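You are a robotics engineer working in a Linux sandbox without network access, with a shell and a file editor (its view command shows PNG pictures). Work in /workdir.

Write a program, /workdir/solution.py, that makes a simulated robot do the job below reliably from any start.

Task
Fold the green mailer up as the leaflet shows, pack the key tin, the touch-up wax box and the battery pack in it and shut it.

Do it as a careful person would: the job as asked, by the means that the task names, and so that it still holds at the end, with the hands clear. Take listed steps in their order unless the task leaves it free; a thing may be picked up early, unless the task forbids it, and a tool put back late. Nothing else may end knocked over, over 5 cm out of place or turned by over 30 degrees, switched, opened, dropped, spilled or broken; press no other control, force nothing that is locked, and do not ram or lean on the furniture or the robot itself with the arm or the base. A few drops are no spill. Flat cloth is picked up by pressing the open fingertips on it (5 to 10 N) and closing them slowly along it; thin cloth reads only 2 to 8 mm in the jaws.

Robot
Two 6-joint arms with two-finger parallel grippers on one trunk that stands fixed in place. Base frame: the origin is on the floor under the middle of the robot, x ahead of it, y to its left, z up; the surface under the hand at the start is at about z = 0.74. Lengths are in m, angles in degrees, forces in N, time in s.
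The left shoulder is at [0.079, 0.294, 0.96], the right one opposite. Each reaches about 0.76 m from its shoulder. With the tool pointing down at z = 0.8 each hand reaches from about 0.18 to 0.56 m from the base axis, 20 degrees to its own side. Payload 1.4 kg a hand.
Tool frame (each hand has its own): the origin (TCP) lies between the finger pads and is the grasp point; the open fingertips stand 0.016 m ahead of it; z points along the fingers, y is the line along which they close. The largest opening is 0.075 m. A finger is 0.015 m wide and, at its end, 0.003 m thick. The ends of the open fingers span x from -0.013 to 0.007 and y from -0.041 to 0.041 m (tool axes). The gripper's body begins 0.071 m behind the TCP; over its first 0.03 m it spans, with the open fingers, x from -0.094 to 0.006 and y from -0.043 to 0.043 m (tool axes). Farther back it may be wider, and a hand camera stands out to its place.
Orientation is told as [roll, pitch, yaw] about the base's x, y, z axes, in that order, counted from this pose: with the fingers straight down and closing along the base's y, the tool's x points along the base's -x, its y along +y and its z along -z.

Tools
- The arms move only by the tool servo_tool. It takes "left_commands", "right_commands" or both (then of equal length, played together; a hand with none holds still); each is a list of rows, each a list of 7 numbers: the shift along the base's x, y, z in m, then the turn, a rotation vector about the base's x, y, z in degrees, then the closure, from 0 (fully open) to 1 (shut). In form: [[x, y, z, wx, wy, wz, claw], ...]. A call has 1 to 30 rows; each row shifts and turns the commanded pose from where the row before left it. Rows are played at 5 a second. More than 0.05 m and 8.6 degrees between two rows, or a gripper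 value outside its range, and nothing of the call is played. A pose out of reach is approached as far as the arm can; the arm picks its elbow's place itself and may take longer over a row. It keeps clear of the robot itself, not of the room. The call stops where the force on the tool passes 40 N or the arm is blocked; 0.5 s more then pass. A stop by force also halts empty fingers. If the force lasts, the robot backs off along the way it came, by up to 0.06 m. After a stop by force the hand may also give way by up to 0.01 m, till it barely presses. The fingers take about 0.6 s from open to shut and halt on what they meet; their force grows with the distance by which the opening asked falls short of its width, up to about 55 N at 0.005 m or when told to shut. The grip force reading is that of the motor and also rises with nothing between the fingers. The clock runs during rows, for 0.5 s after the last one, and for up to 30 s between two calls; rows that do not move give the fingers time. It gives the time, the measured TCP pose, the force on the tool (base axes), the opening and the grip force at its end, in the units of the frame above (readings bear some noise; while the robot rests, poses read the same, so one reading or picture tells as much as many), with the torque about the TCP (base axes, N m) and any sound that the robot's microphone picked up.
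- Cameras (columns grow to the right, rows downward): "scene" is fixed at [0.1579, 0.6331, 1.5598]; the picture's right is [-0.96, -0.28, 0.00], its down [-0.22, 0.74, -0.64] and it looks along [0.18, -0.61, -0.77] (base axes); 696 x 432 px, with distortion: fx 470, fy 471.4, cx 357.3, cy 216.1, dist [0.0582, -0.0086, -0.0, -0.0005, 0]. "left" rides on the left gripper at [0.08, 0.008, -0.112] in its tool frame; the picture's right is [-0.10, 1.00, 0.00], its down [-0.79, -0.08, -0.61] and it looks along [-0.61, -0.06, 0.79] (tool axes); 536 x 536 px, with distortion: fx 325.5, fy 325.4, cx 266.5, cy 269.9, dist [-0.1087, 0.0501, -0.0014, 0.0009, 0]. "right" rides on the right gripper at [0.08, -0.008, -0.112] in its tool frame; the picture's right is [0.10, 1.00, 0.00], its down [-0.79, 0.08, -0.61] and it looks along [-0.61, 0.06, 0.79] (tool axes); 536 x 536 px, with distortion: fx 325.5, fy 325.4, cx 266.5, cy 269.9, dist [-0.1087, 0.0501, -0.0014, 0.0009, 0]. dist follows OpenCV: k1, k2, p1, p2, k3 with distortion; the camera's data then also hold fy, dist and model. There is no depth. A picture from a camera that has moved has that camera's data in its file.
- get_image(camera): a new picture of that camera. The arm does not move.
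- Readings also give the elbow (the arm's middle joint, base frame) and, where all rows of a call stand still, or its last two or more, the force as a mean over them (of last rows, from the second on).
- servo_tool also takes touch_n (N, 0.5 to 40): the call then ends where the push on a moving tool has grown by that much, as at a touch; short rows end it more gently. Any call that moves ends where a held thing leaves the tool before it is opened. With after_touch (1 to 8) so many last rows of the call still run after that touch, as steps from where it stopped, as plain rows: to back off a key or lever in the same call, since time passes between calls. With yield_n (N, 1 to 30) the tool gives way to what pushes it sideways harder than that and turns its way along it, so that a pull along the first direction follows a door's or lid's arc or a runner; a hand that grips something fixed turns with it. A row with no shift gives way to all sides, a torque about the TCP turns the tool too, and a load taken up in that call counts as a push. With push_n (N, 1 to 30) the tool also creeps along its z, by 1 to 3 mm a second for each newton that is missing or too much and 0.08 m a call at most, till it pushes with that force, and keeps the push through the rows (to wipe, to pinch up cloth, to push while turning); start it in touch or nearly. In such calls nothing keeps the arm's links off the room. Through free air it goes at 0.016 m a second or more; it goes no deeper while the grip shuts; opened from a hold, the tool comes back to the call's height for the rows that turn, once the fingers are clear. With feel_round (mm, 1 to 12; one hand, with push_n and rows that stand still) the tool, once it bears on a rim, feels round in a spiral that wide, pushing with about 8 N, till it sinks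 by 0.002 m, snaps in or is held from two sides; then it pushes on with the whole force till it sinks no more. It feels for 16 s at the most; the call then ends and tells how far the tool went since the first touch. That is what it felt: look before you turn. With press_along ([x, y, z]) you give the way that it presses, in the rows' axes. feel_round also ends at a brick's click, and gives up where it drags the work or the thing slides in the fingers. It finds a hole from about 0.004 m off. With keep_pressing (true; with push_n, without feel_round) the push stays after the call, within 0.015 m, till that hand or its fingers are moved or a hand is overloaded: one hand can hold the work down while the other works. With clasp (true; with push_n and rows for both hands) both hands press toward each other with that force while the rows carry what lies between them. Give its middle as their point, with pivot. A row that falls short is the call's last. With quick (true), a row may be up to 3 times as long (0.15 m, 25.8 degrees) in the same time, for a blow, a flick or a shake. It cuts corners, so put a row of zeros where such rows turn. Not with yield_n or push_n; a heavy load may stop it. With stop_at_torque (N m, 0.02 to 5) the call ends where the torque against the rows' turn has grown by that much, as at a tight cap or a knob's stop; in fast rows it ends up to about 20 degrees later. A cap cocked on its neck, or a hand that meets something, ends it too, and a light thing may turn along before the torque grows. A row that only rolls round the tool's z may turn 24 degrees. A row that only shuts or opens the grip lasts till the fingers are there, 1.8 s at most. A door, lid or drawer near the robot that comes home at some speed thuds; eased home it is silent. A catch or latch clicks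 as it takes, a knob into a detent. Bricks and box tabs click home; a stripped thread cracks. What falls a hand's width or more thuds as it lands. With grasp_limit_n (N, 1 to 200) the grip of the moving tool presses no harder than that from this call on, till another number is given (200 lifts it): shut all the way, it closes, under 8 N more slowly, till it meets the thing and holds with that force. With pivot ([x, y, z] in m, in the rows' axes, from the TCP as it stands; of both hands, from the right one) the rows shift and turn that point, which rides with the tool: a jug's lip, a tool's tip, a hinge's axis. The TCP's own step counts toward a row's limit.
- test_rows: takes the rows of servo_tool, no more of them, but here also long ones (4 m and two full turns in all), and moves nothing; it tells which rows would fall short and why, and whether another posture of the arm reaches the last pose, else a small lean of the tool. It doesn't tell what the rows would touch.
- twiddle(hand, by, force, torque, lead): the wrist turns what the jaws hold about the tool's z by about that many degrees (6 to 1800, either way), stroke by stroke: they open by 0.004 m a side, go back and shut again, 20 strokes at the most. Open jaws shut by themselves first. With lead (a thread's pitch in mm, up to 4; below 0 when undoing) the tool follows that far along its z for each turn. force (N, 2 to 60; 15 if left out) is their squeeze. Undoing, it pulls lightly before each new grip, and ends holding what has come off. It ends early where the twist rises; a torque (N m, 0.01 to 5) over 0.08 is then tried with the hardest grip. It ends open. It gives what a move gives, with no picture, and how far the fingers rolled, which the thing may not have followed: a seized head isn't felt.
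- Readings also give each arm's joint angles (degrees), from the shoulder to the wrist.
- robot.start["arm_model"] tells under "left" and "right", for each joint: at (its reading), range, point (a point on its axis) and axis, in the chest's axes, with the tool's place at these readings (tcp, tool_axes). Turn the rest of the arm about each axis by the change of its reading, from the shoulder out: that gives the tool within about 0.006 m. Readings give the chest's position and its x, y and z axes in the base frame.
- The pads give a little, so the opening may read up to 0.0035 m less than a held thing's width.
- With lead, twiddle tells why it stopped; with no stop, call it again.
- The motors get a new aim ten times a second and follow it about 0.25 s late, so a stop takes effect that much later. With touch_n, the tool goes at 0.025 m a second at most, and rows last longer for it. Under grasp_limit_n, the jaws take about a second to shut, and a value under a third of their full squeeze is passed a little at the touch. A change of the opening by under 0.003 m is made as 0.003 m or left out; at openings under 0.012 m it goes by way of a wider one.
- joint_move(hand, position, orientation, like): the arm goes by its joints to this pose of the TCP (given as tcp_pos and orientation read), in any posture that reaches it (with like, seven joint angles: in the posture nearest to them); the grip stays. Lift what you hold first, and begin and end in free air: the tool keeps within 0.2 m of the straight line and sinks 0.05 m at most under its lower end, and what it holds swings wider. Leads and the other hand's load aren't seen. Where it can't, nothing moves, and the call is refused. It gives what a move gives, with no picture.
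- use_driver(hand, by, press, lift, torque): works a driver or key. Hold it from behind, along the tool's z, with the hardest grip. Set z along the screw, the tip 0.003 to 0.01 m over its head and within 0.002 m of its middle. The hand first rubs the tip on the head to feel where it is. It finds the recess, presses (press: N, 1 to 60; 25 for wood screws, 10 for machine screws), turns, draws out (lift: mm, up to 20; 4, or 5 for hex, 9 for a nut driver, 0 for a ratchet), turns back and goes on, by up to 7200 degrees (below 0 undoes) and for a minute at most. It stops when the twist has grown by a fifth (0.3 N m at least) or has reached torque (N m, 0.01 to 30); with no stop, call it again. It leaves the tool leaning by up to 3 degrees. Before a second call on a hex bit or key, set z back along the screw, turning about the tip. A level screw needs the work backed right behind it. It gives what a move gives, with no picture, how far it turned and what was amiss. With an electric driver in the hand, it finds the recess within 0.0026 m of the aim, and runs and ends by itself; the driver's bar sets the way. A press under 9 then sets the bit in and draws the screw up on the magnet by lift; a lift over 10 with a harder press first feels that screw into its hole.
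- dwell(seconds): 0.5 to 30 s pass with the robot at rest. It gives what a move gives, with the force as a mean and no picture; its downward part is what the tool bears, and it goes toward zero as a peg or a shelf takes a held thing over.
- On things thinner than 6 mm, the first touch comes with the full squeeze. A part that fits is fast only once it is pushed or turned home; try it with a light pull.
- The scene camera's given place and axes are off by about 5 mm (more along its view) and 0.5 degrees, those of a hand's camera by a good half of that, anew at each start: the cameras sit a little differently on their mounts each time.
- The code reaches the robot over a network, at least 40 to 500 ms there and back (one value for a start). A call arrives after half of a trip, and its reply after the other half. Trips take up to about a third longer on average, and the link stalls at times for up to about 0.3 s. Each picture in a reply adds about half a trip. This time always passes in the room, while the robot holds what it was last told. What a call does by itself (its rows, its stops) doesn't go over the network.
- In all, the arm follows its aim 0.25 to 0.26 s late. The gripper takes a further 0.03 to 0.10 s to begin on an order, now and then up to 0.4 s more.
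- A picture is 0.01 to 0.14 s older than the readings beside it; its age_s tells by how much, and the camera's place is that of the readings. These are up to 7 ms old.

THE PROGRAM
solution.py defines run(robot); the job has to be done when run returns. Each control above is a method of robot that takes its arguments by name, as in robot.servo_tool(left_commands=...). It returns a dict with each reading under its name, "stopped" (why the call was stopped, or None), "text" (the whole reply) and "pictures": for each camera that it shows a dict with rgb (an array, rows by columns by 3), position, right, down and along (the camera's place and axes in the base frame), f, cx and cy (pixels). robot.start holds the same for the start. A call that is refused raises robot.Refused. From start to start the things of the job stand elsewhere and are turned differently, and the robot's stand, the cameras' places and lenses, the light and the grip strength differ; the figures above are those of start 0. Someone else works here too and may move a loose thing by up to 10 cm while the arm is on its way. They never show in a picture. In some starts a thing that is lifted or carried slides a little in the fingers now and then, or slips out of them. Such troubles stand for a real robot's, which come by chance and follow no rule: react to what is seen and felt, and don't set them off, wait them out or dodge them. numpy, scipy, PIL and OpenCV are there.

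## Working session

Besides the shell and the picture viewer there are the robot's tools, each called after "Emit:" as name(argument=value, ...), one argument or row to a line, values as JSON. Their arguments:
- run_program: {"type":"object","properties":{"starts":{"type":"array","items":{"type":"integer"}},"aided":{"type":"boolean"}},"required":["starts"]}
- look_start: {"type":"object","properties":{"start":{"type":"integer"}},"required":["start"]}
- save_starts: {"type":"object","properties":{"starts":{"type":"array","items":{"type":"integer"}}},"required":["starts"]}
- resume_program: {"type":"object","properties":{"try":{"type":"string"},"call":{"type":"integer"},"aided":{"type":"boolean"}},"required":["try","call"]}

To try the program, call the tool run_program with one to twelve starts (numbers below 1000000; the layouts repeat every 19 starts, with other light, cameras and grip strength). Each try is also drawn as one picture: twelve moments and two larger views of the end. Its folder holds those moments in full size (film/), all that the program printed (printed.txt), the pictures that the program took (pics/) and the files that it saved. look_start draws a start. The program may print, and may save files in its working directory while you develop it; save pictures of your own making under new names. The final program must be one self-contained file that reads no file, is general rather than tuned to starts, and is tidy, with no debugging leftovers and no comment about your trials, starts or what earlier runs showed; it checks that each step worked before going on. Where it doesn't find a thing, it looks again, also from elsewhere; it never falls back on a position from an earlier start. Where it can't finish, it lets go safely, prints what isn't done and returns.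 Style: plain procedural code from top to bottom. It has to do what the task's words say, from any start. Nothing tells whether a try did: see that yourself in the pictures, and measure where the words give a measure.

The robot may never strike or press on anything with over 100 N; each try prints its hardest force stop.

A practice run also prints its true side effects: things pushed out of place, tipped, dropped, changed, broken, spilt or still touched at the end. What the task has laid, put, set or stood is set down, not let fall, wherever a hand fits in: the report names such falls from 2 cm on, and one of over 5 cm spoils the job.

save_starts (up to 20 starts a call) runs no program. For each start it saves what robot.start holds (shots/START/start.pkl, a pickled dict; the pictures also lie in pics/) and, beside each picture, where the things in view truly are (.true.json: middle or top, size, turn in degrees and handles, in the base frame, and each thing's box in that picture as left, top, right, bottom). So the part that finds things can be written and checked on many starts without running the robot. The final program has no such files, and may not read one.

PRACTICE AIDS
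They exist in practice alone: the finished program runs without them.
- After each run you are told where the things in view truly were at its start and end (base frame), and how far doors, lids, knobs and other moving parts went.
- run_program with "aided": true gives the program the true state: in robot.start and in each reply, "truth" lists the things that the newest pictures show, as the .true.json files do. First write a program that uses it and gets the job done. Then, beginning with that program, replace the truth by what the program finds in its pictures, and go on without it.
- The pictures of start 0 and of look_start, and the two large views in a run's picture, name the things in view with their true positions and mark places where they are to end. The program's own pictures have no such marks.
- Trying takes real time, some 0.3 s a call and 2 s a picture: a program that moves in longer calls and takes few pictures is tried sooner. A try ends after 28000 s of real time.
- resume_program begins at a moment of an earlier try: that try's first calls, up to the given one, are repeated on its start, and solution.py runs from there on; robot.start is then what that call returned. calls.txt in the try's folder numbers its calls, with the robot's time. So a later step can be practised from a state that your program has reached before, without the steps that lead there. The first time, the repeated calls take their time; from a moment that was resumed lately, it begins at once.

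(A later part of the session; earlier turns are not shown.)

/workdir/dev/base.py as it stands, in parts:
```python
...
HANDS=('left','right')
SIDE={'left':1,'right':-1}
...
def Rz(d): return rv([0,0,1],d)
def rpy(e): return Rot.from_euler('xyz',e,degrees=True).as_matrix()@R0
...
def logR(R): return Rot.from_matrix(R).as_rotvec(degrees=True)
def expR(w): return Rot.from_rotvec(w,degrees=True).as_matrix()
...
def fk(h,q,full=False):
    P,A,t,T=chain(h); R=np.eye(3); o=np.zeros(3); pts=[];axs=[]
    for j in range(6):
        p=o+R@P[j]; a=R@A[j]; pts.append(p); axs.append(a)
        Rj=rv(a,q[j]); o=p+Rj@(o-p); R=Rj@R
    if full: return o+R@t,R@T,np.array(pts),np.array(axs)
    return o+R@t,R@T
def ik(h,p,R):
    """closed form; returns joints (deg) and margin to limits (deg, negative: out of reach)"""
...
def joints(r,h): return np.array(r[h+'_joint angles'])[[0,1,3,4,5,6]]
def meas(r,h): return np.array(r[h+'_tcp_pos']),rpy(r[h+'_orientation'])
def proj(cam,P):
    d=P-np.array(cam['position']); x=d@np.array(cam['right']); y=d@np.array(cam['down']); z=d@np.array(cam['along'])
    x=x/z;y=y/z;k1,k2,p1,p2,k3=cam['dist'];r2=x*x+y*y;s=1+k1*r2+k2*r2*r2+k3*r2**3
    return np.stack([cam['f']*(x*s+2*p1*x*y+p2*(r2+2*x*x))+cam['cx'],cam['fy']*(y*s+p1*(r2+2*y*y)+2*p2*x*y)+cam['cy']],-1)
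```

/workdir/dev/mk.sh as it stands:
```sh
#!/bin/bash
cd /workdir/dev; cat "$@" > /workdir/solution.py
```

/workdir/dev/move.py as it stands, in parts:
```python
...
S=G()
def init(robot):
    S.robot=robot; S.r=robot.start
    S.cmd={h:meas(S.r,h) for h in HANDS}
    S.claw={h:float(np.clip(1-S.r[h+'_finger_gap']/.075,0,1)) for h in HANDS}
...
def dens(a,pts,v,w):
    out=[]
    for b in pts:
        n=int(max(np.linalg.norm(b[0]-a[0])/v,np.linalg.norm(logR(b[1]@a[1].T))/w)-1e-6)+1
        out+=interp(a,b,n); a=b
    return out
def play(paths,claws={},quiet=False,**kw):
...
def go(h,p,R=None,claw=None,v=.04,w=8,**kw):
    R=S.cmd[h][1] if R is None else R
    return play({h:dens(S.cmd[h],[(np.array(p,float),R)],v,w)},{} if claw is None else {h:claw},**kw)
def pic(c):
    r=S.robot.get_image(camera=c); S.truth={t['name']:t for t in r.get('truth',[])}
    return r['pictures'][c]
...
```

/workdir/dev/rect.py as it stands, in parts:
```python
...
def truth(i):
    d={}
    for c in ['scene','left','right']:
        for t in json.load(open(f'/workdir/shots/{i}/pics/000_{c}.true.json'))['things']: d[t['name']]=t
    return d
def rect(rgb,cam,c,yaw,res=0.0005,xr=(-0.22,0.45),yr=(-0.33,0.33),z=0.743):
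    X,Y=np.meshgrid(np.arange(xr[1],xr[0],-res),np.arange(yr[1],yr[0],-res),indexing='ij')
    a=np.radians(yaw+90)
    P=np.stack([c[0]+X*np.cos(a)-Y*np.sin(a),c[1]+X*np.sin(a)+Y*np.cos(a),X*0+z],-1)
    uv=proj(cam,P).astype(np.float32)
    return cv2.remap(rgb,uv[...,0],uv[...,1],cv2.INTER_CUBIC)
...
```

Emit:
run_program(
  starts=[3,8,14],
  aided=true,
)

```text
start 3: the program ran to its end; ended at 122 s after 84 calls; force stops 0; side effects: none; picture: runs/004_start3/film.png
truly, at the start (base frame, m): green mailer middle [0.325, -0.006, 0.741], turned -79.0 degrees; key tin middle [0.537, 0.262, 0.748], turned -125.0 degrees; green mailer inside top [0.329, -0.005, 0.743], turned -79.0 degrees; touch-up wax box middle [0.478, -0.2, 0.748], turned 99.0 degrees; battery pack middle [0.559, -0.153, 0.749], turned -157.0 degrees; green mailer left back ear middle [0.39, 0.13, 0.741], turned to 0.0 degrees (shut 90.0, open 0.0); green mailer left wall top middle [0.294, 0.156, 0.741], turned to 0.0 degrees (shut 90.0, open 0.0); green mailer left inner wall middle [0.287, 0.19, 0.741], turned to 0.0 degrees (shut 90.0, open 0.0); green mailer left outer wall middle [0.3, 0.122, 0.741], turned to -0.0 degrees (shut 90.0, open 0.0); green mailer left lid wing middle [0.481, 0.136, 0.741], turned to 0.0 degrees (shut 90.0, open 0.0); green mailer left front ear middle [0.215, 0.096, 0.741], turned to -0.0 degrees (shut 90.0, open 0.0); green mailer back wall middle [0.414, 0.011, 0.741], turned to -0.0 degrees (shut 90.0, open 0.0); green mailer lid middle [0.501, 0.028, 0.741], turned to -0.0 degrees (shut 90.0, open 0.0); green mailer front wall middle [0.236, -0.023, 0.741], turned to 0.0 degrees (shut 90.0, open 0.0); green mailer tuck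 flap middle [0.585, 0.044, 0.741], turned to -0.0 degrees (shut 90.0, open 0.0); green mailer right back ear middle [0.435, -0.108, 0.741], turned to 0.0 degrees (shut 90.0, open 0.0)
truly, at the end (base frame, m): green mailer middle [0.325, -0.006, 0.741], turned -79.0 degrees; key tin middle [0.537, 0.262, 0.748], turned -125.0 degrees; green mailer inside top [0.329, -0.005, 0.743], turned -79.0 degrees; touch-up wax box middle [0.478, -0.2, 0.748], turned 99.0 degrees; battery pack middle [0.559, -0.153, 0.749], turned -157.0 degrees; green mailer back wall middle [0.414, 0.011, 0.741], turned to -0.0 degrees (shut 90.0, open 0.0); green mailer right back ear middle [0.435, -0.108, 0.741], turned to 0.0 degrees (shut 90.0, open 0.0); green mailer right outer wall middle [0.349, -0.133, 0.741], turned to -0.0 degrees (shut 90.0, open 0.0); green mailer right wall top middle [0.356, -0.168, 0.741], turned to 0.0 degrees (shut 90.0, open 0.0); green mailer front wall middle [0.236, -0.023, 0.741], turned to 0.0 degrees (shut 90.0, open 0.0); green mailer lid middle [0.501, 0.028, 0.741], turned to -0.0 degrees (shut 90.0, open 0.0); green mailer right front ear middle [0.26, -0.142, 0.741], turned to -0.0 degrees (shut 90.0, open 0.0); green mailer right lid wing middle [0.523, -0.08, 0.741], turned to 0.0 degrees (shut 90.0, open 0.0); green mailer right inner wall middle [0.362, -0.201, 0.741], turned to 0.0 degrees (shut 90.0, open 0.0); green mailer left back ear middle [0.39, 0.13, 0.741], turned to 0.0 degrees (shut 90.0, open 0.0); green mailer left outer wall middle [0.3, 0.122, 0.741], turned to -0.0 degrees (shut 90.0, open 0.0)
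truly, parts that move: green mailer left back ear turns from 90 (shut) to 0 (open) degrees: 0 at the start, 0 to 0 on the way, 0 at the end; green mailer left wall top turns from 90 (shut) to 0 (open) degrees: 0 at the start, 0 to 0 on the way, 0 at the end; green mailer left inner wall turns from 90 (shut) to 0 (open) degrees: 0 at the start, 0 to 0 on the way, 0 at the end; green mailer left outer wall turns from 90 (shut) to 0 (open) degrees: -0 at the start, -0 to -0 on the way, -0 at the end; green mailer left lid wing turns from 90 (shut) to 0 (open) degrees: 0 at the start, 0 to 0 on the way, 0 at the end; green mailer left front ear turns from 90 (shut) to 0 (open) degrees: -0 at the start, -0 to -0 on the way, -0 at the end; green mailer back wall turns from 90 (shut) to 0 (open) degrees: -0 at the start, -0 to -0 on the way, -0 at the end; green mailer lid turns from 90 (shut) to 0 (open) degrees: -0 at the start, -0 to -0 on the way, -0 at the end

start 8: the program ran to its end; ended at 101 s after 84 calls; force stops 0; side effects: none; picture: runs/004_start8/film.png
truly, at the start (base frame, m): green mailer middle [0.35, 0.072, 0.741], turned -79.0 degrees; key tin middle [0.437, 0.3, 0.748], turned 98.0 degrees; green mailer inside top [0.354, 0.073, 0.743], turned -79.0 degrees; touch-up wax box middle [0.473, -0.161, 0.748], turned 15.0 degrees; battery pack middle [0.489, -0.242, 0.749], turned 154.0 degrees; green mailer left outer wall middle [0.325, 0.199, 0.741], turned to -0.0 degrees (shut 90.0, open 0.0); green mailer left front ear middle [0.239, 0.173, 0.741], turned to -0.0 degrees (shut 90.0, open 0.0); green mailer left wall top middle [0.318, 0.233, 0.741], turned to 0.0 degrees (shut 90.0, open 0.0); green mailer front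 wall middle [0.262, 0.054, 0.741], turned to 0.0 degrees (shut 90.0, open 0.0); green mailer left inner wall middle [0.311, 0.267, 0.741], turned to 0.0 degrees (shut 90.0, open 0.0); green mailer left back ear middle [0.414, 0.208, 0.741], turned to 0.0 degrees (shut 90.0, open 0.0); green mailer back wall middle [0.439, 0.09, 0.741], turned to -0.0 degrees (shut 90.0, open 0.0); green mailer left lid wing middle [0.505, 0.215, 0.741], turned to 0.0 degrees (shut 90.0, open 0.0); green mailer right front ear middle [0.286, -0.065, 0.741], turned to -0.0 degrees (shut 90.0, open 0.0); green mailer right outer wall middle [0.376, -0.056, 0.741], turned to -0.0 degrees (shut 90.0, open 0.0); green mailer lid middle [0.526, 0.107, 0.741], turned to -0.0 degrees (shut 90.0, open 0.0)
truly, at the end (base frame, m): green mailer middle [0.35, 0.072, 0.741], turned -79.0 degrees; key tin middle [0.437, 0.3, 0.748], turned 98.0 degrees; green mailer inside top [0.354, 0.073, 0.743], turned -79.0 degrees; touch-up wax box middle [0.473, -0.161, 0.748], turned 15.0 degrees; battery pack middle [0.489, -0.242, 0.749], turned 154.0 degrees; green mailer right outer wall middle [0.376, -0.056, 0.741], turned to -0.0 degrees (shut 90.0, open 0.0); green mailer right wall top middle [0.382, -0.09, 0.741], turned to 0.0 degrees (shut 90.0, open 0.0); green mailer right back ear middle [0.461, -0.03, 0.741], turned to 0.0 degrees (shut 90.0, open 0.0); green mailer left inner wall middle [0.311, 0.267, 0.741], turned to 0.0 degrees (shut 90.0, open 0.0); green mailer right inner wall middle [0.389, -0.123, 0.741], turned to 0.0 degrees (shut 90.0, open 0.0); green mailer right front ear middle [0.286, -0.065, 0.741], turned to -0.0 degrees (shut 90.0, open 0.0); green mailer back wall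 middle [0.439, 0.09, 0.741], turned to -0.0 degrees (shut 90.0, open 0.0); green mailer left wall top middle [0.318, 0.233, 0.741], turned to 0.0 degrees (shut 90.0, open 0.0); pressure gauge middle [0.253, 0.545, 0.762], turned -90.0 degrees; hammer arrester middle [0.32, 0.564, 0.779], turned -90.0 degrees; green mailer front wall middle [0.262, 0.054, 0.741], turned to 0.0 degrees (shut 90.0, open 0.0)
truly, parts that move: green mailer left outer wall turns from 90 (shut) to 0 (open) degrees: -0 at the start, -0 to -0 on the way, -0 at the end; green mailer left front ear turns from 90 (shut) to 0 (open) degrees: -0 at the start, -0 to -0 on the way, -0 at the end; green mailer left wall top turns from 90 (shut) to 0 (open) degrees: 0 at the start, 0 to 0 on the way, 0 at the end; green mailer front wall turns from 90 (shut) to 0 (open) degrees: 0 at the start, 0 to 0 on the way, 0 at the end; green mailer left inner wall turns from 90 (shut) to 0 (open) degrees: 0 at the start, 0 to 0 on the way, 0 at the end; green mailer left back ear turns from 90 (shut) to 0 (open) degrees: 0 at the start, 0 to 0 on the way, 0 at the end; green mailer back wall turns from 90 (shut) to 0 (open) degrees: -0 at the start, -0 to -0 on the way, -0 at the end; green mailer left lid wing turns from 90 (shut) to 0 (open) degrees: 0 at the start, 0 to 0 on the way, 0 at the end

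start 14: the program ran to its end; ended at 120 s after 84 calls; force stops 0; side effects: none; picture: runs/004_start14/film.png
truly, at the start (base frame, m): green mailer middle [0.418, 0.091, 0.741], turned -86.0 degrees; key tin middle [0.619, 0.364, 0.748], turned -122.0 degrees; green mailer inside top [0.422, 0.091, 0.743], turned -86.0 degrees; touch-up wax box middle [0.583, -0.169, 0.748], turned 126.0 degrees; battery pack middle [0.332, -0.146, 0.749], turned -42.0 degrees; green mailer right front ear middle [0.338, -0.036, 0.741], turned to -0.0 degrees (shut 90.0, open 0.0); green mailer left front ear middle [0.321, 0.205, 0.741], turned to -0.0 degrees (shut 90.0, open 0.0); green mailer left outer wall middle [0.409, 0.221, 0.741], turned to -0.0 degrees (shut 90.0, open 0.0); green mailer front wall middle [0.328, 0.085, 0.741], turned to 0.0 degrees (shut 90.0, open 0.0); green mailer left wall top middle [0.406, 0.256, 0.741], turned to 0.0 degrees (shut 90.0, open 0.0); green mailer right wall top middle [0.43, -0.073, 0.741], turned to 0.0 degrees (shut 90.0, open 0.0); green mailer right inner wall middle [0.433, -0.108, 0.741], turned to 0.0 degrees (shut 90.0, open 0.0); green mailer right outer wall middle [0.428, -0.039, 0.741], turned to -0.0 degrees (shut 90.0, open 0.0); green mailer left inner wall middle [0.404, 0.29, 0.741], turned to 0.0 degrees (shut 90.0, open 0.0); green mailer left back ear middle [0.498, 0.218, 0.741], turned to 0.0 degrees (shut 90.0, open 0.0); green mailer back wall middle [0.509, 0.098, 0.741], turned to -0.0 degrees (shut 90.0, open 0.0)
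truly, at the end (base frame, m): green mailer middle [0.418, 0.091, 0.741], turned -86.0 degrees; key tin middle [0.619, 0.364, 0.748], turned -122.0 degrees; green mailer inside top [0.422, 0.091, 0.743], turned -86.0 degrees; touch-up wax box middle [0.583, -0.169, 0.748], turned 126.0 degrees; battery pack middle [0.332, -0.146, 0.749], turned -42.0 degrees; green mailer right inner wall middle [0.433, -0.108, 0.741], turned to 0.0 degrees (shut 90.0, open 0.0); green mailer right wall top middle [0.43, -0.073, 0.741], turned to 0.0 degrees (shut 90.0, open 0.0); green mailer right outer wall middle [0.428, -0.039, 0.741], turned to -0.0 degrees (shut 90.0, open 0.0); green mailer right front ear middle [0.338, -0.036, 0.741], turned to -0.0 degrees (shut 90.0, open 0.0); green mailer left inner wall middle [0.404, 0.29, 0.741], turned to 0.0 degrees (shut 90.0, open 0.0); green mailer right back ear middle [0.516, -0.023, 0.741], turned to 0.0 degrees (shut 90.0, open 0.0); green mailer left wall top middle [0.406, 0.256, 0.741], turned to 0.0 degrees (shut 90.0, open 0.0); green mailer left front ear middle [0.321, 0.205, 0.741], turned to -0.0 degrees (shut 90.0, open 0.0); green mailer left outer wall middle [0.409, 0.221, 0.741], turned to -0.0 degrees (shut 90.0, open 0.0); pressure gauge middle [0.303, 0.595, 0.762], turned -90.0 degrees; hammer arrester middle [0.37, 0.614, 0.779], turned -90.0 degrees
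truly, parts that move: green mailer right front ear turns from 90 (shut) to 0 (open) degrees: -0 at the start, -0 to -0 on the way, -0 at the end; green mailer left front ear turns from 90 (shut) to 0 (open) degrees: -0 at the start, -0 to -0 on the way, -0 at the end; green mailer left outer wall turns from 90 (shut) to 0 (open) degrees: -0 at the start, -0 to -0 on the way, -0 at the end; green mailer front wall turns from 90 (shut) to 0 (open) degrees: 0 at the start, 0 to 0 on the way, 0 at the end; green mailer left wall top turns from 90 (shut) to 0 (open) degrees: 0 at the start, 0 to 0 on the way, 0 at the end; green mailer right wall top turns from 90 (shut) to 0 (open) degrees: 0 at the start, 0 to 0 on the way, 0 at the end; green mailer right inner wall turns from 90 (shut) to 0 (open) degrees: 0 at the start, 0 to 0 on the way, 0 at the end; green mailer right outer wall turns from 90 (shut) to 0 (open) degrees: -0 at the start, -0 to -0 on the way, -0 at the end
```

```bash
cd /workdir/dev && cat > fit0.py <<'E'
from base import *
from PIL import Image
from scipy import ndimage as ndi
HALF=np.array([(-121,9),(-121,122),(-108,150),(-62,150),(-62,98),(-59,98),(-59,161),(-53,168),(-53,230),(53,230),(53,168),(59,161),(59,98),(62,98),(62,150),(108,150),(121,122),(121,90),(123,90),(130,108),(150,128),(180,141),(208,141),(226,90),(236,88),(236,82),(273,82),(287,76),(293,62)],float)/1000
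def outline(H): return np.vstack([H,H[::-1]*[1,-1]])
def samples(poly,step=.004,skip=None):
    P=[];N=[];I=[]
    for i in range(len(poly)):
        a,b=poly[i],poly[(i+1)%len(poly)]; L=np.linalg.norm(b-a)
        if L<.008: continue
        n=max(1,int((L-.003)/step)); t=(b-a)/L
        for k in range(n):
            p=a+t*(.0015+(L-.003)*(k+.5)/n)
            if abs(p[1])<.009 and p[0]<0: continue
            if .058<abs(p[0])<.063 and .097<abs(p[1])<.151 and abs(t[0])<.1: continue
            P.append(p);N.append([-t[1],t[0]]);I.append(i)
    return np.array(P),np.array(N),np.array(I)
def green(rgb):
    f=rgb.astype(np.float32); return f[...,1]-np.maximum(f[...,0],f[...,2]*.98), cv2.GaussianBlur(f,(0,0),1)
def gmask(rgb):
    f=cv2.GaussianBlur(rgb.astype(np.float32),(0,0),1); return (f[...,1]>1.2*f[...,0]+2)&(f[...,1]>1.03*f[...,2]+2)
def moved(cam,x,piv):
    R=expR(x[:3]); c=dict(cam)
    c['position']=piv+R@(cam['position']-piv)+x[3:]*.001
    for k in('right','down','along'): c[k]=R@cam[k]
    return c
def fitcam(cam,c,yaw,H=HALF,ret=False):
    P,N,I=samples(outline(H)); Rm=Rz(yaw+90)
    W=np.c_[P,P[:,0]*0]@Rm.T+[c[0],c[1],.743]; Nw=np.c_[N,N[:,0]*0]@Rm.T
    ok=((W-cam['position'])@cam['along']>.05)&(np.linalg.norm(np.cross(W-cam['position'],cam['along']),axis=1)<1.4*((W-cam['position'])@cam['along']))
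    W=W[ok];Nw=Nw[ok];I=I[ok];P=P[ok]
    f=cv2.GaussianBlur(cam['rgb'].astype(np.float32),(0,0),.7); m=gmask(cam['rgb']); tab=(f[...,0]>f[...,2]*1.06)&(f[...,0]>60)&~m
    s=f[...,1]-f[...,0]
    mf=m.astype(np.float32); tf=tab.astype(np.float32)
    piv=np.array(cam['position']); best=None
    at=lambda im,uv:ndi.map_coordinates(im,[uv[...,1],uv[...,0]],order=1,cval=0)
    mb=cv2.GaussianBlur(mf-tf,(0,0),2)
    for a in np.arange(-7,7.1,1):
        for b in np.arange(-7,7.1,1):
          for g in (-3,0,3):
            x=np.r_[a*cam['right']+b*cam['down']+g*cam['along'],0,0,0]; cc=moved(cam,x,piv)
            sc=(at(mb,proj(cc,W-.005*Nw))-at(mb,proj(cc,W+.005*Nw))).sum()
            if best is None or sc>best[0]: best=(sc,x)
    x=best[1]
    for L in (22,16,12,8,6,4,4,3,3):
        cc=moved(cam,x,piv); uv=proj(cc,W); T=np.cross([0,0,1],Nw); t=proj(cc,W+1e-4*T)-uv; t/=np.linalg.norm(t,axis=1)[:,None]
        n=np.c_[t[:,1],-t[:,0]]; n*=np.sign(((proj(cc,W+1e-4*Nw)-uv)*n).sum(1))[:,None]
        k=np.arange(-L-4,L+4.01,.5); q=uv[:,None]+n[:,None]*k[None,:,None]
        pr=at(s,q); gr=(pr[:,6:-10]-pr[:,10:-6])*(at(mf,q)[:,2:-14]>.9)*(at(tf,q)[:,16:]>.5); kk=k[8:-8]
        j=gr.argmax(1); ii=np.arange(len(j)); good=(gr[ii,j]>8)&(j>0)&(j<len(kk)-1)
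        g2=pr[:,6:-10]-pr[:,10:-6]; j=np.clip(j,1,len(kk)-2); den=g2[ii,j-1]-2*g2[ii,j]+g2[ii,j+1]
        d=kk[j]+np.clip(.25*(g2[ii,j-1]-g2[ii,j+1])/np.where(den<0,den,-1e9),-.5,.5)
        J=np.stack([((proj(moved(cam,x+e*.01,piv),W)-uv)*n).sum(1)/.01 for e in np.eye(6)],1)
        dx=np.zeros(6); pri=np.diag([1/4]*3+[1/15]*3)**2
        for it in range(5):
            w=good/(1+((d-J@dx)/(L/5))**2)
            dx=np.linalg.solve(J.T@(J*w[:,None])+pri,J.T@(w*d)-pri@x)
        x=x+dx
    res=d-J@dx; scale=((proj(cc,W+1e-3*Nw)-uv)*n).sum(1)
    cov=np.linalg.inv(J.T@(J*w[:,None])+pri)
    return dict(x=x,cam=moved(cam,x,piv),n=good.sum(),rms=np.sqrt((res[good]**2).mean()) if good.any() else 9,res=(res/scale)[good],P=P[good],I=I[good],cov=cov)
if __name__=='__main__':
    from rect import rect
    t,data=pickle.load(open('/workdir/runs/004_start3/cal.pkl','rb'))
    acc=0;cnt=0
    for h,cam,r,cmd in data:
        F=fitcam(cam,t['centre'],t['yaw']); print(h[0],np.round(F['x'],1),F['n'],round(F['rms'],2))
        if F['n']<60: continue
        cc=F['cam']; f=cam['rgb'].astype(np.float32); valid=((f.max(2)-f.min(2))>.2*f.max(2)).astype(np.float32); valid=cv2.erode(cv2.morphologyEx(valid,cv2.MORPH_CLOSE,np.ones((5,5))),np.ones((5,5)))
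        im=rect(f,cc,t['centre'],t['yaw'],res=.0003,xr=(-.135,.305),yr=(-.245,.245)); v=rect(valid,cc,t['centre'],t['yaw'],res=.0003,xr=(-.135,.305),yr=(-.245,.245))
        X,Y=np.meshgrid(np.arange(.305,-.135,-.0003),np.arange(.245,-.245,-.0003),indexing='ij'); Pw=np.stack([X,Y,X*0],-1)@Rz(t['yaw']+90).T+[*t['centre'][:2],.743]
        d=Pw-cc['position']; D=np.linalg.norm(d,axis=2); w=(v>.99)*(-d[...,2]/D**2)**6*(d@cc['along']/D>.62)
        acc=acc+im*w[...,None]; cnt=cnt+w
    im=(acc/(cnt[...,None]+1e-9)).clip(0,255); np.save('ortho.npy',im)
E
time python3 fit0.py; cat > t.py <<'E'
from fit0 import *
im=np.load('ortho.npy'); im=(255*(im/255)**.7).astype(np.uint8).copy()
o=outline(HALF); px=np.c_[(.245-o[:,1])/.0003,(.305-o[:,0])/.0003]
cv2.polylines(im,[np.int32(px*16)],True,(255,0,255),1,cv2.LINE_AA,4)
for x in np.arange(-.12,.31,.02): im[int(round((.305-x)/.0003)),::6]=255; cv2.putText(im,str(round(x*1000)),(0,int((.305-x)/.0003)),0,.5,(255,255,0))
for y in np.arange(-.24,.241,.02): im[::6,int(round((.245-y)/.0003))]=255; cv2.putText(im,str(round(y*1000)),(int((.245-y)/.0003),12),0,.5,(255,255,0))
Image.fromarray(im).save('../v/a.png')
E
python3 t.py
```

```text
l [-1.1 -3.1  0.2 -5.3 -7.6 -2.4] 163 0.87
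l [-1.7 -2.6 -0.2 -2.5 -2.6 -7.5] 95 0.75
l [-1.9  0.5 -1.7  3.3  6.9  3.6] 53 1.06
l [ -2.4  -1.9   0.1 -10.7 -14.9  -9.9] 87 0.72
l [-0.4 -2.2 -0.6 -7.2 -0.4  4. ] 98 0.94
l [-1.7 -2.6 -0.1 -6.5 -7.1 -4.4] 199 0.86
l [-1.6 -2.2 -1.2  2.9 -9.  -3.6] 123 0.96
l [-2.  -2.5 -0.4 -5.5 -2.7 -2.4] 80 0.67
l [-1.5 -2.8 -1.2 -2.4  0.3  3.5] 95 0.89
l [-2.3 -1.3 -0.7 -4.5  0.6 -3.1] 105 0.94
l [-0.7 -2.8 -0.6  3.1 -5.1  3.3] 157 0.7
l [-2.1 -2.  -0.7 -6.7 -5.2 -4.1] 206 0.86
l [-1.2 -2.3 -0.6 -7.9 -3.7  0.6] 172 0.87
l [-2.1 -2.5  0.1 -5.7 -2.8 -8. ] 180 1.14
l [  0.9  -3.8   1.1 -10.3 -17.9  -7.6] 106 1.05
l [-1.6 -2.1 -0.4 -1.  -0.7 -4.9] 83 0.68
l [-1.2 -2.7 -0.2 -6.  -3.   0.1] 154 0.84
l [-2.7 -2.8 -1.8 -2.9  4.1 -7.9] 100 1.28
l [-1.1 -2.5 -0.4 -6.2 -2.4  2.4] 170 0.97
l [ -2.6  -1.4  -0.1  -4.4  -8.7 -11.6] 72 0.83
r [-2.1  1.1  2.7 14.2  2.3  2.6] 81 0.9
r [-2.5  0.2  0.6  2.5 -5.2 -2.7] 161 0.98
r [-1.8  1.1  1.5  5.8  2.5 -0.1] 117 0.7
r [-2.   0.7  0.8  7.2 -5.6  2.8] 236 0.92
r [-1.2  0.4  0.7  7.4 -2.1  2.2] 210 0.84
r [-2.2 -0.2  0.4  2.5  1.8  0.8] 129 0.98
r [-1.6  1.3  0.8  0.7 -3.9  0.4] 105 0.78
r [-1.7 -0.7  0.5  3.1 -5.4 -1.7] 104 0.63
r [-2.   0.   1.1  4.8  2.7  2.4] 118 0.99
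r [-1.4  1.4  1.   4.2 -0.1 -2.1] 145 0.71
r [-1.4  0.9  1.3  0.3 -1.5  2.7] 98 0.78
r [-0.9  1.4  1.2 11.3 -1.4  4.8] 172 0.93
r [-1.8  0.4  1.1  4.5 -3.   4.2] 145 0.75
r [-1.1  0.7  0.7  6.7 -2.1  2.3] 199 0.93
r [-2.2  0.8  1.   2.7 -5.8  2.4] 118 0.85
r [-1.3  0.5  0.2 -1.4 -2.8  3.2] 151 0.82
r [-1.   1.2  0.7  1.1 -2.   4.1] 237 0.8
r [-2.3  0.5  0.7  7.3 -1.2  3.7] 129 0.71
r [-1.8  0.5  0.4  5.3 -2.8 -1. ] 115 1.04
r [-0.5  0.7  1.7 11.7 -6.4  0.6] 114 0.99/workdir/dev/rect.py:16: RuntimeWarning: overflow encountered in cast
  uv=proj(cam,P).astype(np.float32)

real	0m18.661s
user	0m17.589s
sys	0m2.219s
```

View /workdir/v/a.png

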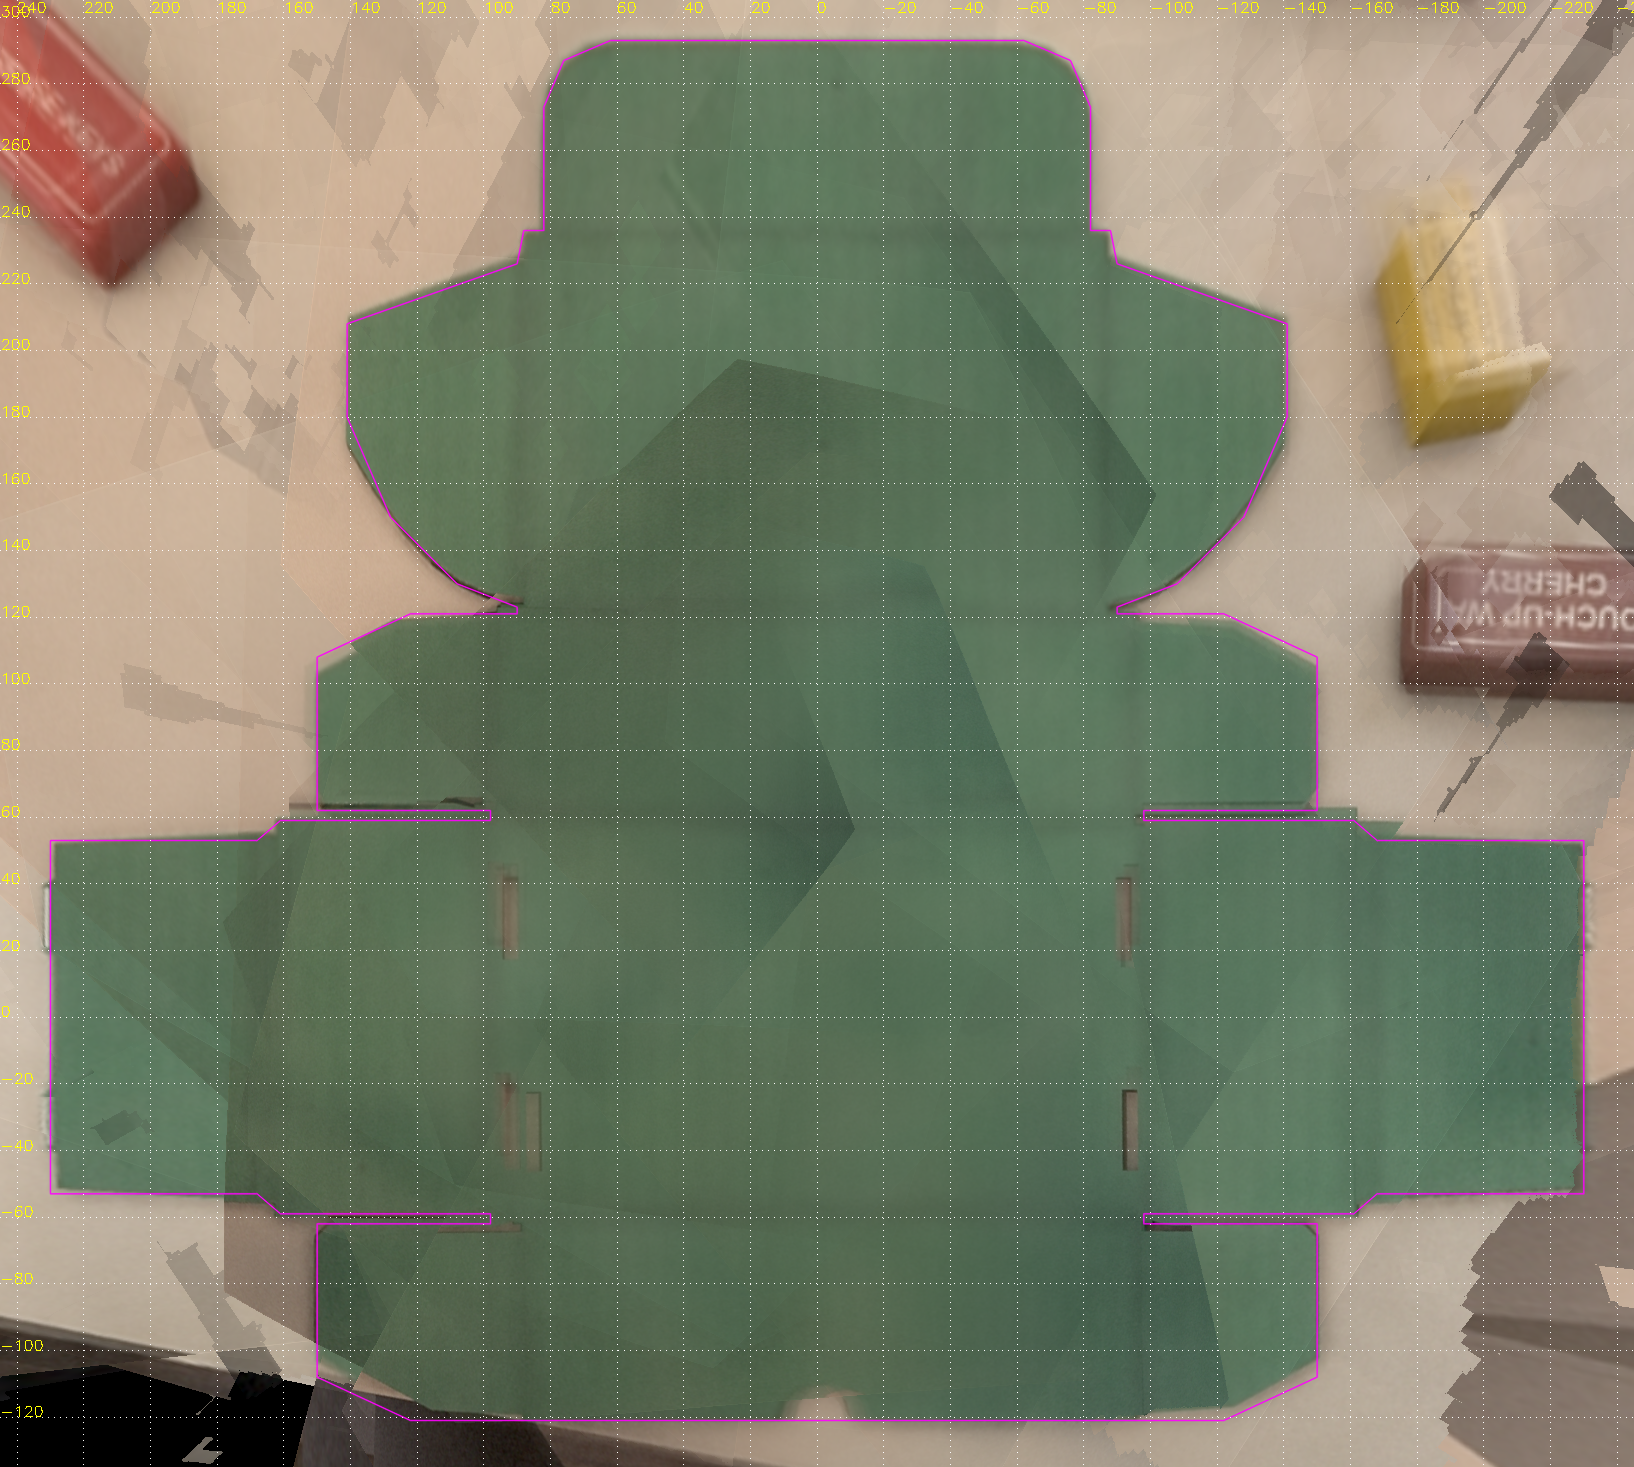

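```bash
cd /workdir/dev && cat > t.py <<'E'
from fit0 import *
H=np.array([(-121.8,9),(-121.8,95),(-120,96),(-117.5,123),(-104,150),(-66,150),(-63,147),(-63,98),(-59,98),(-59,161),(-56,161.3),(-55,168),(-52,230),(52,230),(55,168),(56,161.3),(59,161),(59,98),(63,98),(63,147),(66,150),(104,150),(117.5,123),(120,96),(121,88),(123,88),(128.5,105),(147,127),(173,141.2),(209.5,141.2),(228,88),(236,87),(236,82),(273,82),(283,79.5),(290.5,72),(293.2,62)],float)/1000
res={}
out=[]
for s in (3,8,14):
    t,data=pickle.load(open(f'/workdir/runs/004_start{s}/cal.pkl','rb'))
    for h,cam,r,cmd in data:
        F=fitcam(cam,t['centre'],t['yaw'],H); out.append((s,h,{k:v for k,v in cam.items() if k!='rgb'},r,cmd,{k:v for k,v in F['cam'].items() if k!='rgb'},F['cov'],F['n'],F['rms']))
        if F['n']>120:
            for i,p,e in zip(F['I'],F['P'],F['res']):
                i=i if i<len(H) else 2*len(H)-2-i
                res.setdefault(i,[]).append((p[0],abs(p[1]),e))
pickle.dump(out,open('calfit.pkl','wb'))
print(np.median([o[-1] for o in out]))
for i in sorted(res):
    v=np.array(res[i]); a=H[i] if i>=0 else H[0]; b=H[(i+1)%len(H)]
    tt=(v[:,:2]-a)@(b-a)/((b-a)@(b-a))
    print(i,a*1000,b*1000,len(v),np.round([np.median(v[(tt>lo)&(tt<=hi),2]) for lo,hi in((-9,.33),(.33,.66),(.66,9))],2))
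E
python3 t.py 2>&1 | grep -v -i "warn\|return\|ret ="
```

```text
0.536846011353469
0 [-121.8    9. ] [-121.8   95. ] 1331 [-0.   -0.02 -0.1 ]
2 [-120.   96.] [-117.5  123. ] 326 [-0.21 -0.01  0.14]
3 [-117.5  123. ] [-104.  150.] 318 [0.84 0.4  0.  ]
4 [-104.  150.] [-66. 150.] 517 [ 0.01 -0.03 -0.01]
6 [-63. 147.] [-63.  98.] 300 [-0.   -0.02  0.01]
8 [-59.  98.] [-59. 161.] 130 [nan nan  1.]
11 [-55. 168.] [-52. 230.] 735 [0.82 0.75 0.58]
12 [-52. 230.] [ 52. 230.] 1386 [ 0.17 -0.81  0.12]
13 [ 52. 230.] [ 55. 168.] 1039 [0.36 0.45 0.35]
16 [ 59. 161.] [59. 98.] 169 [0.57  nan  nan]
18 [63. 98.] [ 63. 147.] 227 [0.46 0.08 0.21]
20 [ 66. 150.] [104. 150.] 752 [-0.01 -0.01 -0.06]
21 [104. 150.] [117.5 123. ] 592 [-0.5  -0.02  0.35]
22 [117.5 123. ] [120.  96.] 643 [-0.37 -0.59 -0.88]
23 [120.  96.] [121.  88.] 51 [ nan 0.21  nan]
25 [123.  88.] [128.5 105. ] 271 [-1.06 -0.07 -0.3 ]
26 [128.5 105. ] [147. 127.] 588 [-0.17 -0.3  -1.3 ]
27 [147. 127.] [173.  141.2] 534 [-1.44 -0.44 -0.02]
28 [173.  141.2] [209.5 141.2] 645 [-0.08 -0.09 -0.19]
29 [209.5 141.2] [228.  88.] 1058 [0.41 0.69 0.7 ]
30 [228.  88.] [236.  87.] 83 [  nan -0.01   nan]
32 [236.  82.] [273.  82.] 647 [0.37 0.54 0.47]
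33 [273.  82.] [283.   79.5] 72 [  nan -0.03   nan]
34 [283.   79.5] [290.5  72. ] 75 [ nan -0.5  nan]
35 [290.5  72. ] [293.2  62. ] 74 [  nan -0.32   nan]
36 [293.2  62. ] [-121.8    9. ] 1156 [-0.29   nan   nan]
```

```bash
cd /workdir/dev && cat > t.py <<'E'
from fit0 import *
from scipy.optimize import least_squares
out=pickle.load(open('calfit.pkl','rb'))
def grav(h,q):
    p,R,pts,ax=fk(h,q,True)
    coms=[((pts[1]+pts[2])/2,1.47,1),((pts[2]+pts[3])/2,.98,2),((pts[3]+pts[4])/2,.47,3),(pts[5],.4,4),(p+R@[-.044,0,-.1],.7,5)]
    return np.array([sum(np.cross(c-pts[j],[0,0,-9.81*m])@ax[j] for c,m,k in coms if k>=j) for j in range(6)])
rows=[]
for s,h,cam,r,cmd,cf,cov,n,rms in out:
    if n<90 or rms>.8: continue
    q=joints(r,h); p,R,pts,ax=fk(h,q,True); c=np.array(cam['position'])
    A=np.stack([cam[k] for k in('right','down','along')],1); B=np.stack([cf[k] for k in('right','down','along')],1)
    x=np.r_[logR(B@A.T),(cf['position']-c)*1000]
    J=np.stack([np.r_[ax[j],np.cross(ax[j],c-pts[j])*1000*np.pi/180] for j in range(6)],1)
    Jm=np.zeros((6,6)); Jm[:3,:3]=R; Jm[3:,3:]=R
    Jb=np.zeros((6,3)); Jb[3,0]=Jb[4,1]=1; Jb[2,2]=1; Jb[3:,2]=np.cross([0,0,1],c-[.35,0,0])*1000*np.pi/180
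    tip=x[3:]+np.cross(np.radians(x[:3]),p+R@[0,0,.016]-c)*1000
    rows.append(dict(s=s,h=h,x=x,J=J,Jm=Jm,Jb=Jb,cov=cov*1.0+np.diag([.05]*3+[.3]*3)**2,g=grav(h,q),q=q,tip=tip,dq=np.linalg.solve(J,x),e=ik(h,*cmd)[0]-q))
for s in (3,8,14):
  for h in HANDS:
    rr=[r for r in rows if r['s']==s and r['h']==h]
    print(s,h,len(rr),'tip',np.round(np.mean([r['tip'] for r in rr],0),1),np.round(np.std([r['tip'] for r in rr],0),1),'rot',np.round(np.mean([r['x'][:3] for r in rr],0),1),np.round(np.std([r['x'][:3] for r in rr],0),1))
def solve(feat,show=True):
    keys=[(s,h) for s in(3,8,14) for h in HANDS]; nf=feat(rows[0]).shape[1]; N=12*6+9+nf
    As=[];bs=[];raw=[]
    for r in rows:
        A=np.zeros((6,N)); k=keys.index((r['s'],r['h'])); A[:,12*k:12*k+6]=r['J']; A[:,12*k+6:12*k+12]=r['Jm']; A[:,72+3*(k//2):75+3*(k//2)]=r['Jb']; A[:,81:]=r['J']@feat(r)
        L=np.linalg.inv(np.linalg.cholesky(r['cov'])); As.append(L@A); bs.append(L@r['x']); raw.append(A)
    pri=np.r_[np.tile([2]*6+[.3]*3+[3]*3,6),np.tile([.4,.4,.3],3),[5]*nf]
    A=np.vstack(As+[np.diag(1/pri)]); b=np.r_[np.concatenate(bs),np.zeros(N)]
    z=np.linalg.lstsq(A,b,rcond=None)[0]
    res=np.array([r['x']-a@z for r,a in zip(rows,raw)])
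    print('chi',np.sqrt(np.mean((A@z-b)**2)),'res',res.std(0),'glob',z[81:])
    if show:
        for k in range(6): print(keys[k],np.round(z[12*k:12*k+12],2))
solve(lambda r:np.zeros((6,1)))
solve(lambda r:np.diag(r['g'])[:,1:])
solve(lambda r:np.c_[np.diag(r['g'])[:,1:],np.diag(np.tanh(r['g']/.05))[:,3:]],False)
solve(lambda r:np.c_[np.diag(r['g'])[:,1:],np.diag(np.sign(r['e']))],False)
print(np.mean([r['g'] for r in rows],0),np.std([r['g'] for r in rows],0))
E
python3 t.py 2>&1
```

```text
3 left 15 tip [-2.5 -7.7  1. ] [2.1 2.3 3.8] rot [-1.6 -2.5 -0.3] [0.3 0.5 0.4]
3 right 19 tip [ 3.  -4.3 -0.3] [2.3 1.9 2.1] rot [-1.7  0.7  0.9] [0.6 0.4 0.4]
8 left 17 tip [ 1.5  4.9 -4.4] [2.6 3.5 2.7] rot [ 2.6  1.2 -0.7] [0.7 0.7 0.4]
8 right 19 tip [  3.3 -11.8  -5.6] [4.  2.4 2.6] rot [-2.5  2.2  0.8] [1.  0.4 0.4]
14 left 4 tip [-5.9  1.6  0.7] [0.6 1.5 2.3] rot [-1.5 -0.8  2.3] [0.5 0.2 0.3]
14 right 18 tip [ 4.1 -9.6 -4.8] [3.1 2.5 3.2] rot [-3.2  0.4  1.3] [0.7 0.4 0.4]
chi 2.9038125490282836 res [0.4327 0.2755 0.3218 1.9532 2.5124 1.5814] glob [-0.]
(3, 'left') [ 1.43 -0.41  1.19 -3.47  0.07 -0.64 -0.12 -0.31  0.09 -1.35 -1.52 -1.24]
(3, 'right') [-1.08  0.48 -0.3   1.59  0.84 -0.45 -0.18 -0.2   0.01 -0.64 -1.15 -1.34]
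(8, 'left') [ 0.34  0.39  0.06  2.06  1.4  -0.21 -0.23  0.04  0.01  0.09 -1.84  1.55]
(8, 'right') [-0.86  1.   -0.72  3.21 -0.53 -2.21 -0.09 -0.02 -0.1   1.57  0.61 -0.2 ]
(14, 'left') [ 0.15 -0.88  1.27 -1.15 -0.77  2.27 -0.4  -0.46 -0.01  4.92 -1.39 -1.46]
(14, 'right') [-0.8   0.78 -0.68  2.71  1.07 -2.33 -0.   -0.33 -0.04  0.06 -1.77 -0.38]
chi 2.7295607486536446 res [0.4166 0.263  0.3191 1.8036 2.4201 1.6047] glob [0.0165 0.0118 0.6379 0.2181 0.    ]
(3, 'left') [ 1.43 -0.61  0.77 -3.28  0.21 -0.53 -0.   -0.36  0.08 -1.07 -1.4   0.43]
(3, 'right') [-1.11  0.32 -0.86  1.94  0.89 -0.56 -0.24 -0.23 -0.   -0.35 -1.17  0.53]
(8, 'left') [ 0.27  0.1  -0.38  2.46  1.45 -0.32 -0.13 -0.03  0.01  0.52 -2.02  3.86]
(8, 'right') [-0.94  0.67 -0.99  3.31 -0.55 -2.25 -0.09 -0.05 -0.09  1.77  0.59  1.81]
(14, 'left') [ 0.19 -1.5   1.08 -0.92 -0.97  2.22 -0.61 -0.36 -0.02  5.14 -1.    1.6 ]
(14, 'right') [-0.82  0.37 -0.77  2.55  1.09 -2.3  -0.03 -0.32 -0.05 -0.09 -1.85  1.52]
chi 2.6746834919500775 res [0.4002 0.266  0.3182 1.802  2.3954 1.6015] glob [ 0.0155  0.0163  0.449  -0.4746  0.      0.147   0.1582  0.    ]
chi 2.6282583287519365 res [0.416  0.2651 0.312  1.8019 2.4137 1.5406] glob [ 0.0259 -0.0039  0.6675  0.1356  0.     -0.0455 -0.0657  0.0042  0.0095 -0.0483 -0.0538]
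[ 0.      9.4549  5.0438  0.3993  0.0611 -0.    ] [0.     2.1779 0.4344 0.3421 0.1763 0.    ]
```

```bash
cd /workdir/dev && python3 - <<'E'
s=open('fit0.py').read()
s=s[:s.index("if __name__")].replace("from base import *\nfrom PIL import Image\n","")
import re
s=re.sub(r"HALF=np.array\(.*\n","HALF=np.array([(-121.8,9),(-121.8,95),(-120,96),(-117.8,124),(-104,150),(-66,150),(-63,147),(-63,98),(-59.5,98),(-59.5,161),(-56,161.3),(-55.6,168),(-52.5,229.6),(52.5,229.6),(55.6,168),(56,161.3),(59.5,161),(59.5,98),(63,98),(63,147),(66,150),(104,150),(117.6,124),(119.5,96),(121,88),(123.5,88),(129,105),(141,120),(157,132.3),(173,141.1),(210,141.1),(228.6,88),(236,87),(236,82.5),(273,82.5),(283,79.5),(290.2,71.7),(293,62)],float)/1000\n",s)
open('flat.py','w').write(s)
E
cat > cal0.py <<'E'
def box_truth():
    t=S.truth.get('green mailer')
    if t: S.B=(np.array([*t['centre'][:2],.74]),Rz(t['yaw']+90)); S.byaw=t['yaw']
def angles(cams=('scene',)):
    out={}
    for c in cams:
        pic(c); out.update(S.truth)
    S.truth=out
    t=out.get('green mailer',{})
    print('  TRUTH',t.get('centre'),t.get('yaw'),t.get('tilt'),{''.join(w[0] for w in n.split()[2:]):round(x['now']) for n,x in sorted(out.items()) if 'now' in x and n.startswith('green') and abs(x['now'])>.6})
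def calibrate(n=5):
    S.off={}
    c,Rb=S.B
    for h in HANDS:
        s=SIDE[h]; o=HANDS[1-HANDS.index(h)]
        go(o,[.3,-.36*s,.93],rpy([0,0,0]),quiet=True,claw=1)
        H=np.diag(1/np.r_[[1,.7,.9,2.5,1.2,2],[.25]*3,[1.8]*3]**2); g=np.zeros(12)
        for p,e in [([.02,.08,.2],[0,0,-30]),([0,.08,.12],[0,-5,-80]),([.03,.03,.1],[0,5,10]),([0,.06,.1],[15,-20,-50]),([.03,.06,.13],[-20,5,-50])][:n]:
            p=c+Rb@(np.array(p)*[1,s,1]); R=Rb@rpy(np.array(e)*[s,1,s])
            go(h,p,R,claw=1,quiet=True); S.r=S.robot.dwell(seconds=.5); cam=pic(h); F=fitcam(cam,c,S.byaw)
            q=joints(S.r,h); p,R,pts,ax=fk(h,q,True); cp=np.array(cam['position'])
            J=np.zeros((6,12)); J[:,:6]=np.stack([np.r_[ax[j],np.cross(ax[j],cp-pts[j])*1000*np.pi/180] for j in range(6)],1); J[:3,6:9]=R; J[3:,9:]=R
            C=F['cov']*4+J[:,:6]@J[:,:6].T*.12**2
            W=np.linalg.inv(C); H+=J.T@W@J; g+=J.T@W@F['x']; print('  cal',h,np.round(F['x'],1),F['n'],round(F['rms'],2))
        z=np.linalg.solve(H,g); S.off[h]=z[:6]; print('  off',h,np.round(z,2))
        go(h,S.cmd[h][0]+[0,0,.04],quiet=True)
TIP=np.array([0,0,.016])
def to_cmd(h,p,R,pt=TIP):
    """p,R in box frame for tool point pt -> commanded pose"""
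    c,Rb=S.B; R=Rb@R; p=c+Rb@np.asarray(p,float)-R@pt
    q,m=ik(h,p,R); return fk(h,q-S.off[h])
def where(h,pt=TIP):
    p,R=meas(S.r,h); q,m=ik(h,p,R); p,R=fk(h,q+S.off[h]); c,Rb=S.B
    return Rb.T@(p+R@pt-c)*1000
def bgo(h,pts,R,pt=TIP,claw=None,v=.03,w=8,**kw):
    pts=np.array(pts,float).reshape(-1,3)/1000
    Rs=R if isinstance(R,list) else [R]*len(pts)
    play({h:dens(S.cmd[h],[to_cmd(h,p,r,pt) for p,r in zip(pts,Rs)],v,w)},{} if claw is None else {h:claw},quiet=True,**kw)
    print(' ',h[0],S.r['time'],'aim',np.round(pts[-1]*1000,1),'at',np.round(where(h,pt),1),'F',np.round(S.B[1].T@S.r[h+'_contact_force'],1),'gap',S.r[h+'_finger_gap'])
def save(n): pickle.dump({k:v for k,v in S.__dict__.items() if k not in('robot','r')},open(n+'.pkl','wb'))
def load(robot,f):
    init(robot); S.__dict__.update(pickle.load(open('/workdir/runs/'+f+'.pkl','rb')))
E
cat > e3.py <<'E'
def run(robot):
    init(robot); S.truth={x['name']:x for x in robot.start['truth']}; box_truth()
    calibrate()
    go('left',[.3,.3,.9],rpy([0,0,0]),quiet=True); go('right',[.3,-.3,.9],rpy([0,0,0]),quiet=True)
    save('cal')
    RL=rpy([0,-15,-60])
    bgo('left',[[0,0,80],[0,0,15]],RL)
    for z in (8,4,2,0,-2,-4,-6,-8,-10):
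        bgo('left',[0,0,z],RL,v=.005)
    RR=rpy([0,0,0])
    bgo('right',[[0,-245,80],[0,-245,15]],RR)
    for z in (6,3,1,-1,-3):
        bgo('right',[0,-245,z],RR,v=.005)
    save('touch')
    pic('right')
    for y in (-238,-234,-231,-228,-225):
        bgo('right',[0,y,-1],RR,v=.003)
    pic('right')
    for a in (5,10,20,30):
        bgo('right',[0,-168-59*np.cos(np.radians(a)),59*np.sin(np.radians(a))],RR,v=.003); angles(['right'])
    pic('scene')
E
./mk.sh base.py move.py flat.py cal0.py e3.py
```

```text
(no output)
```

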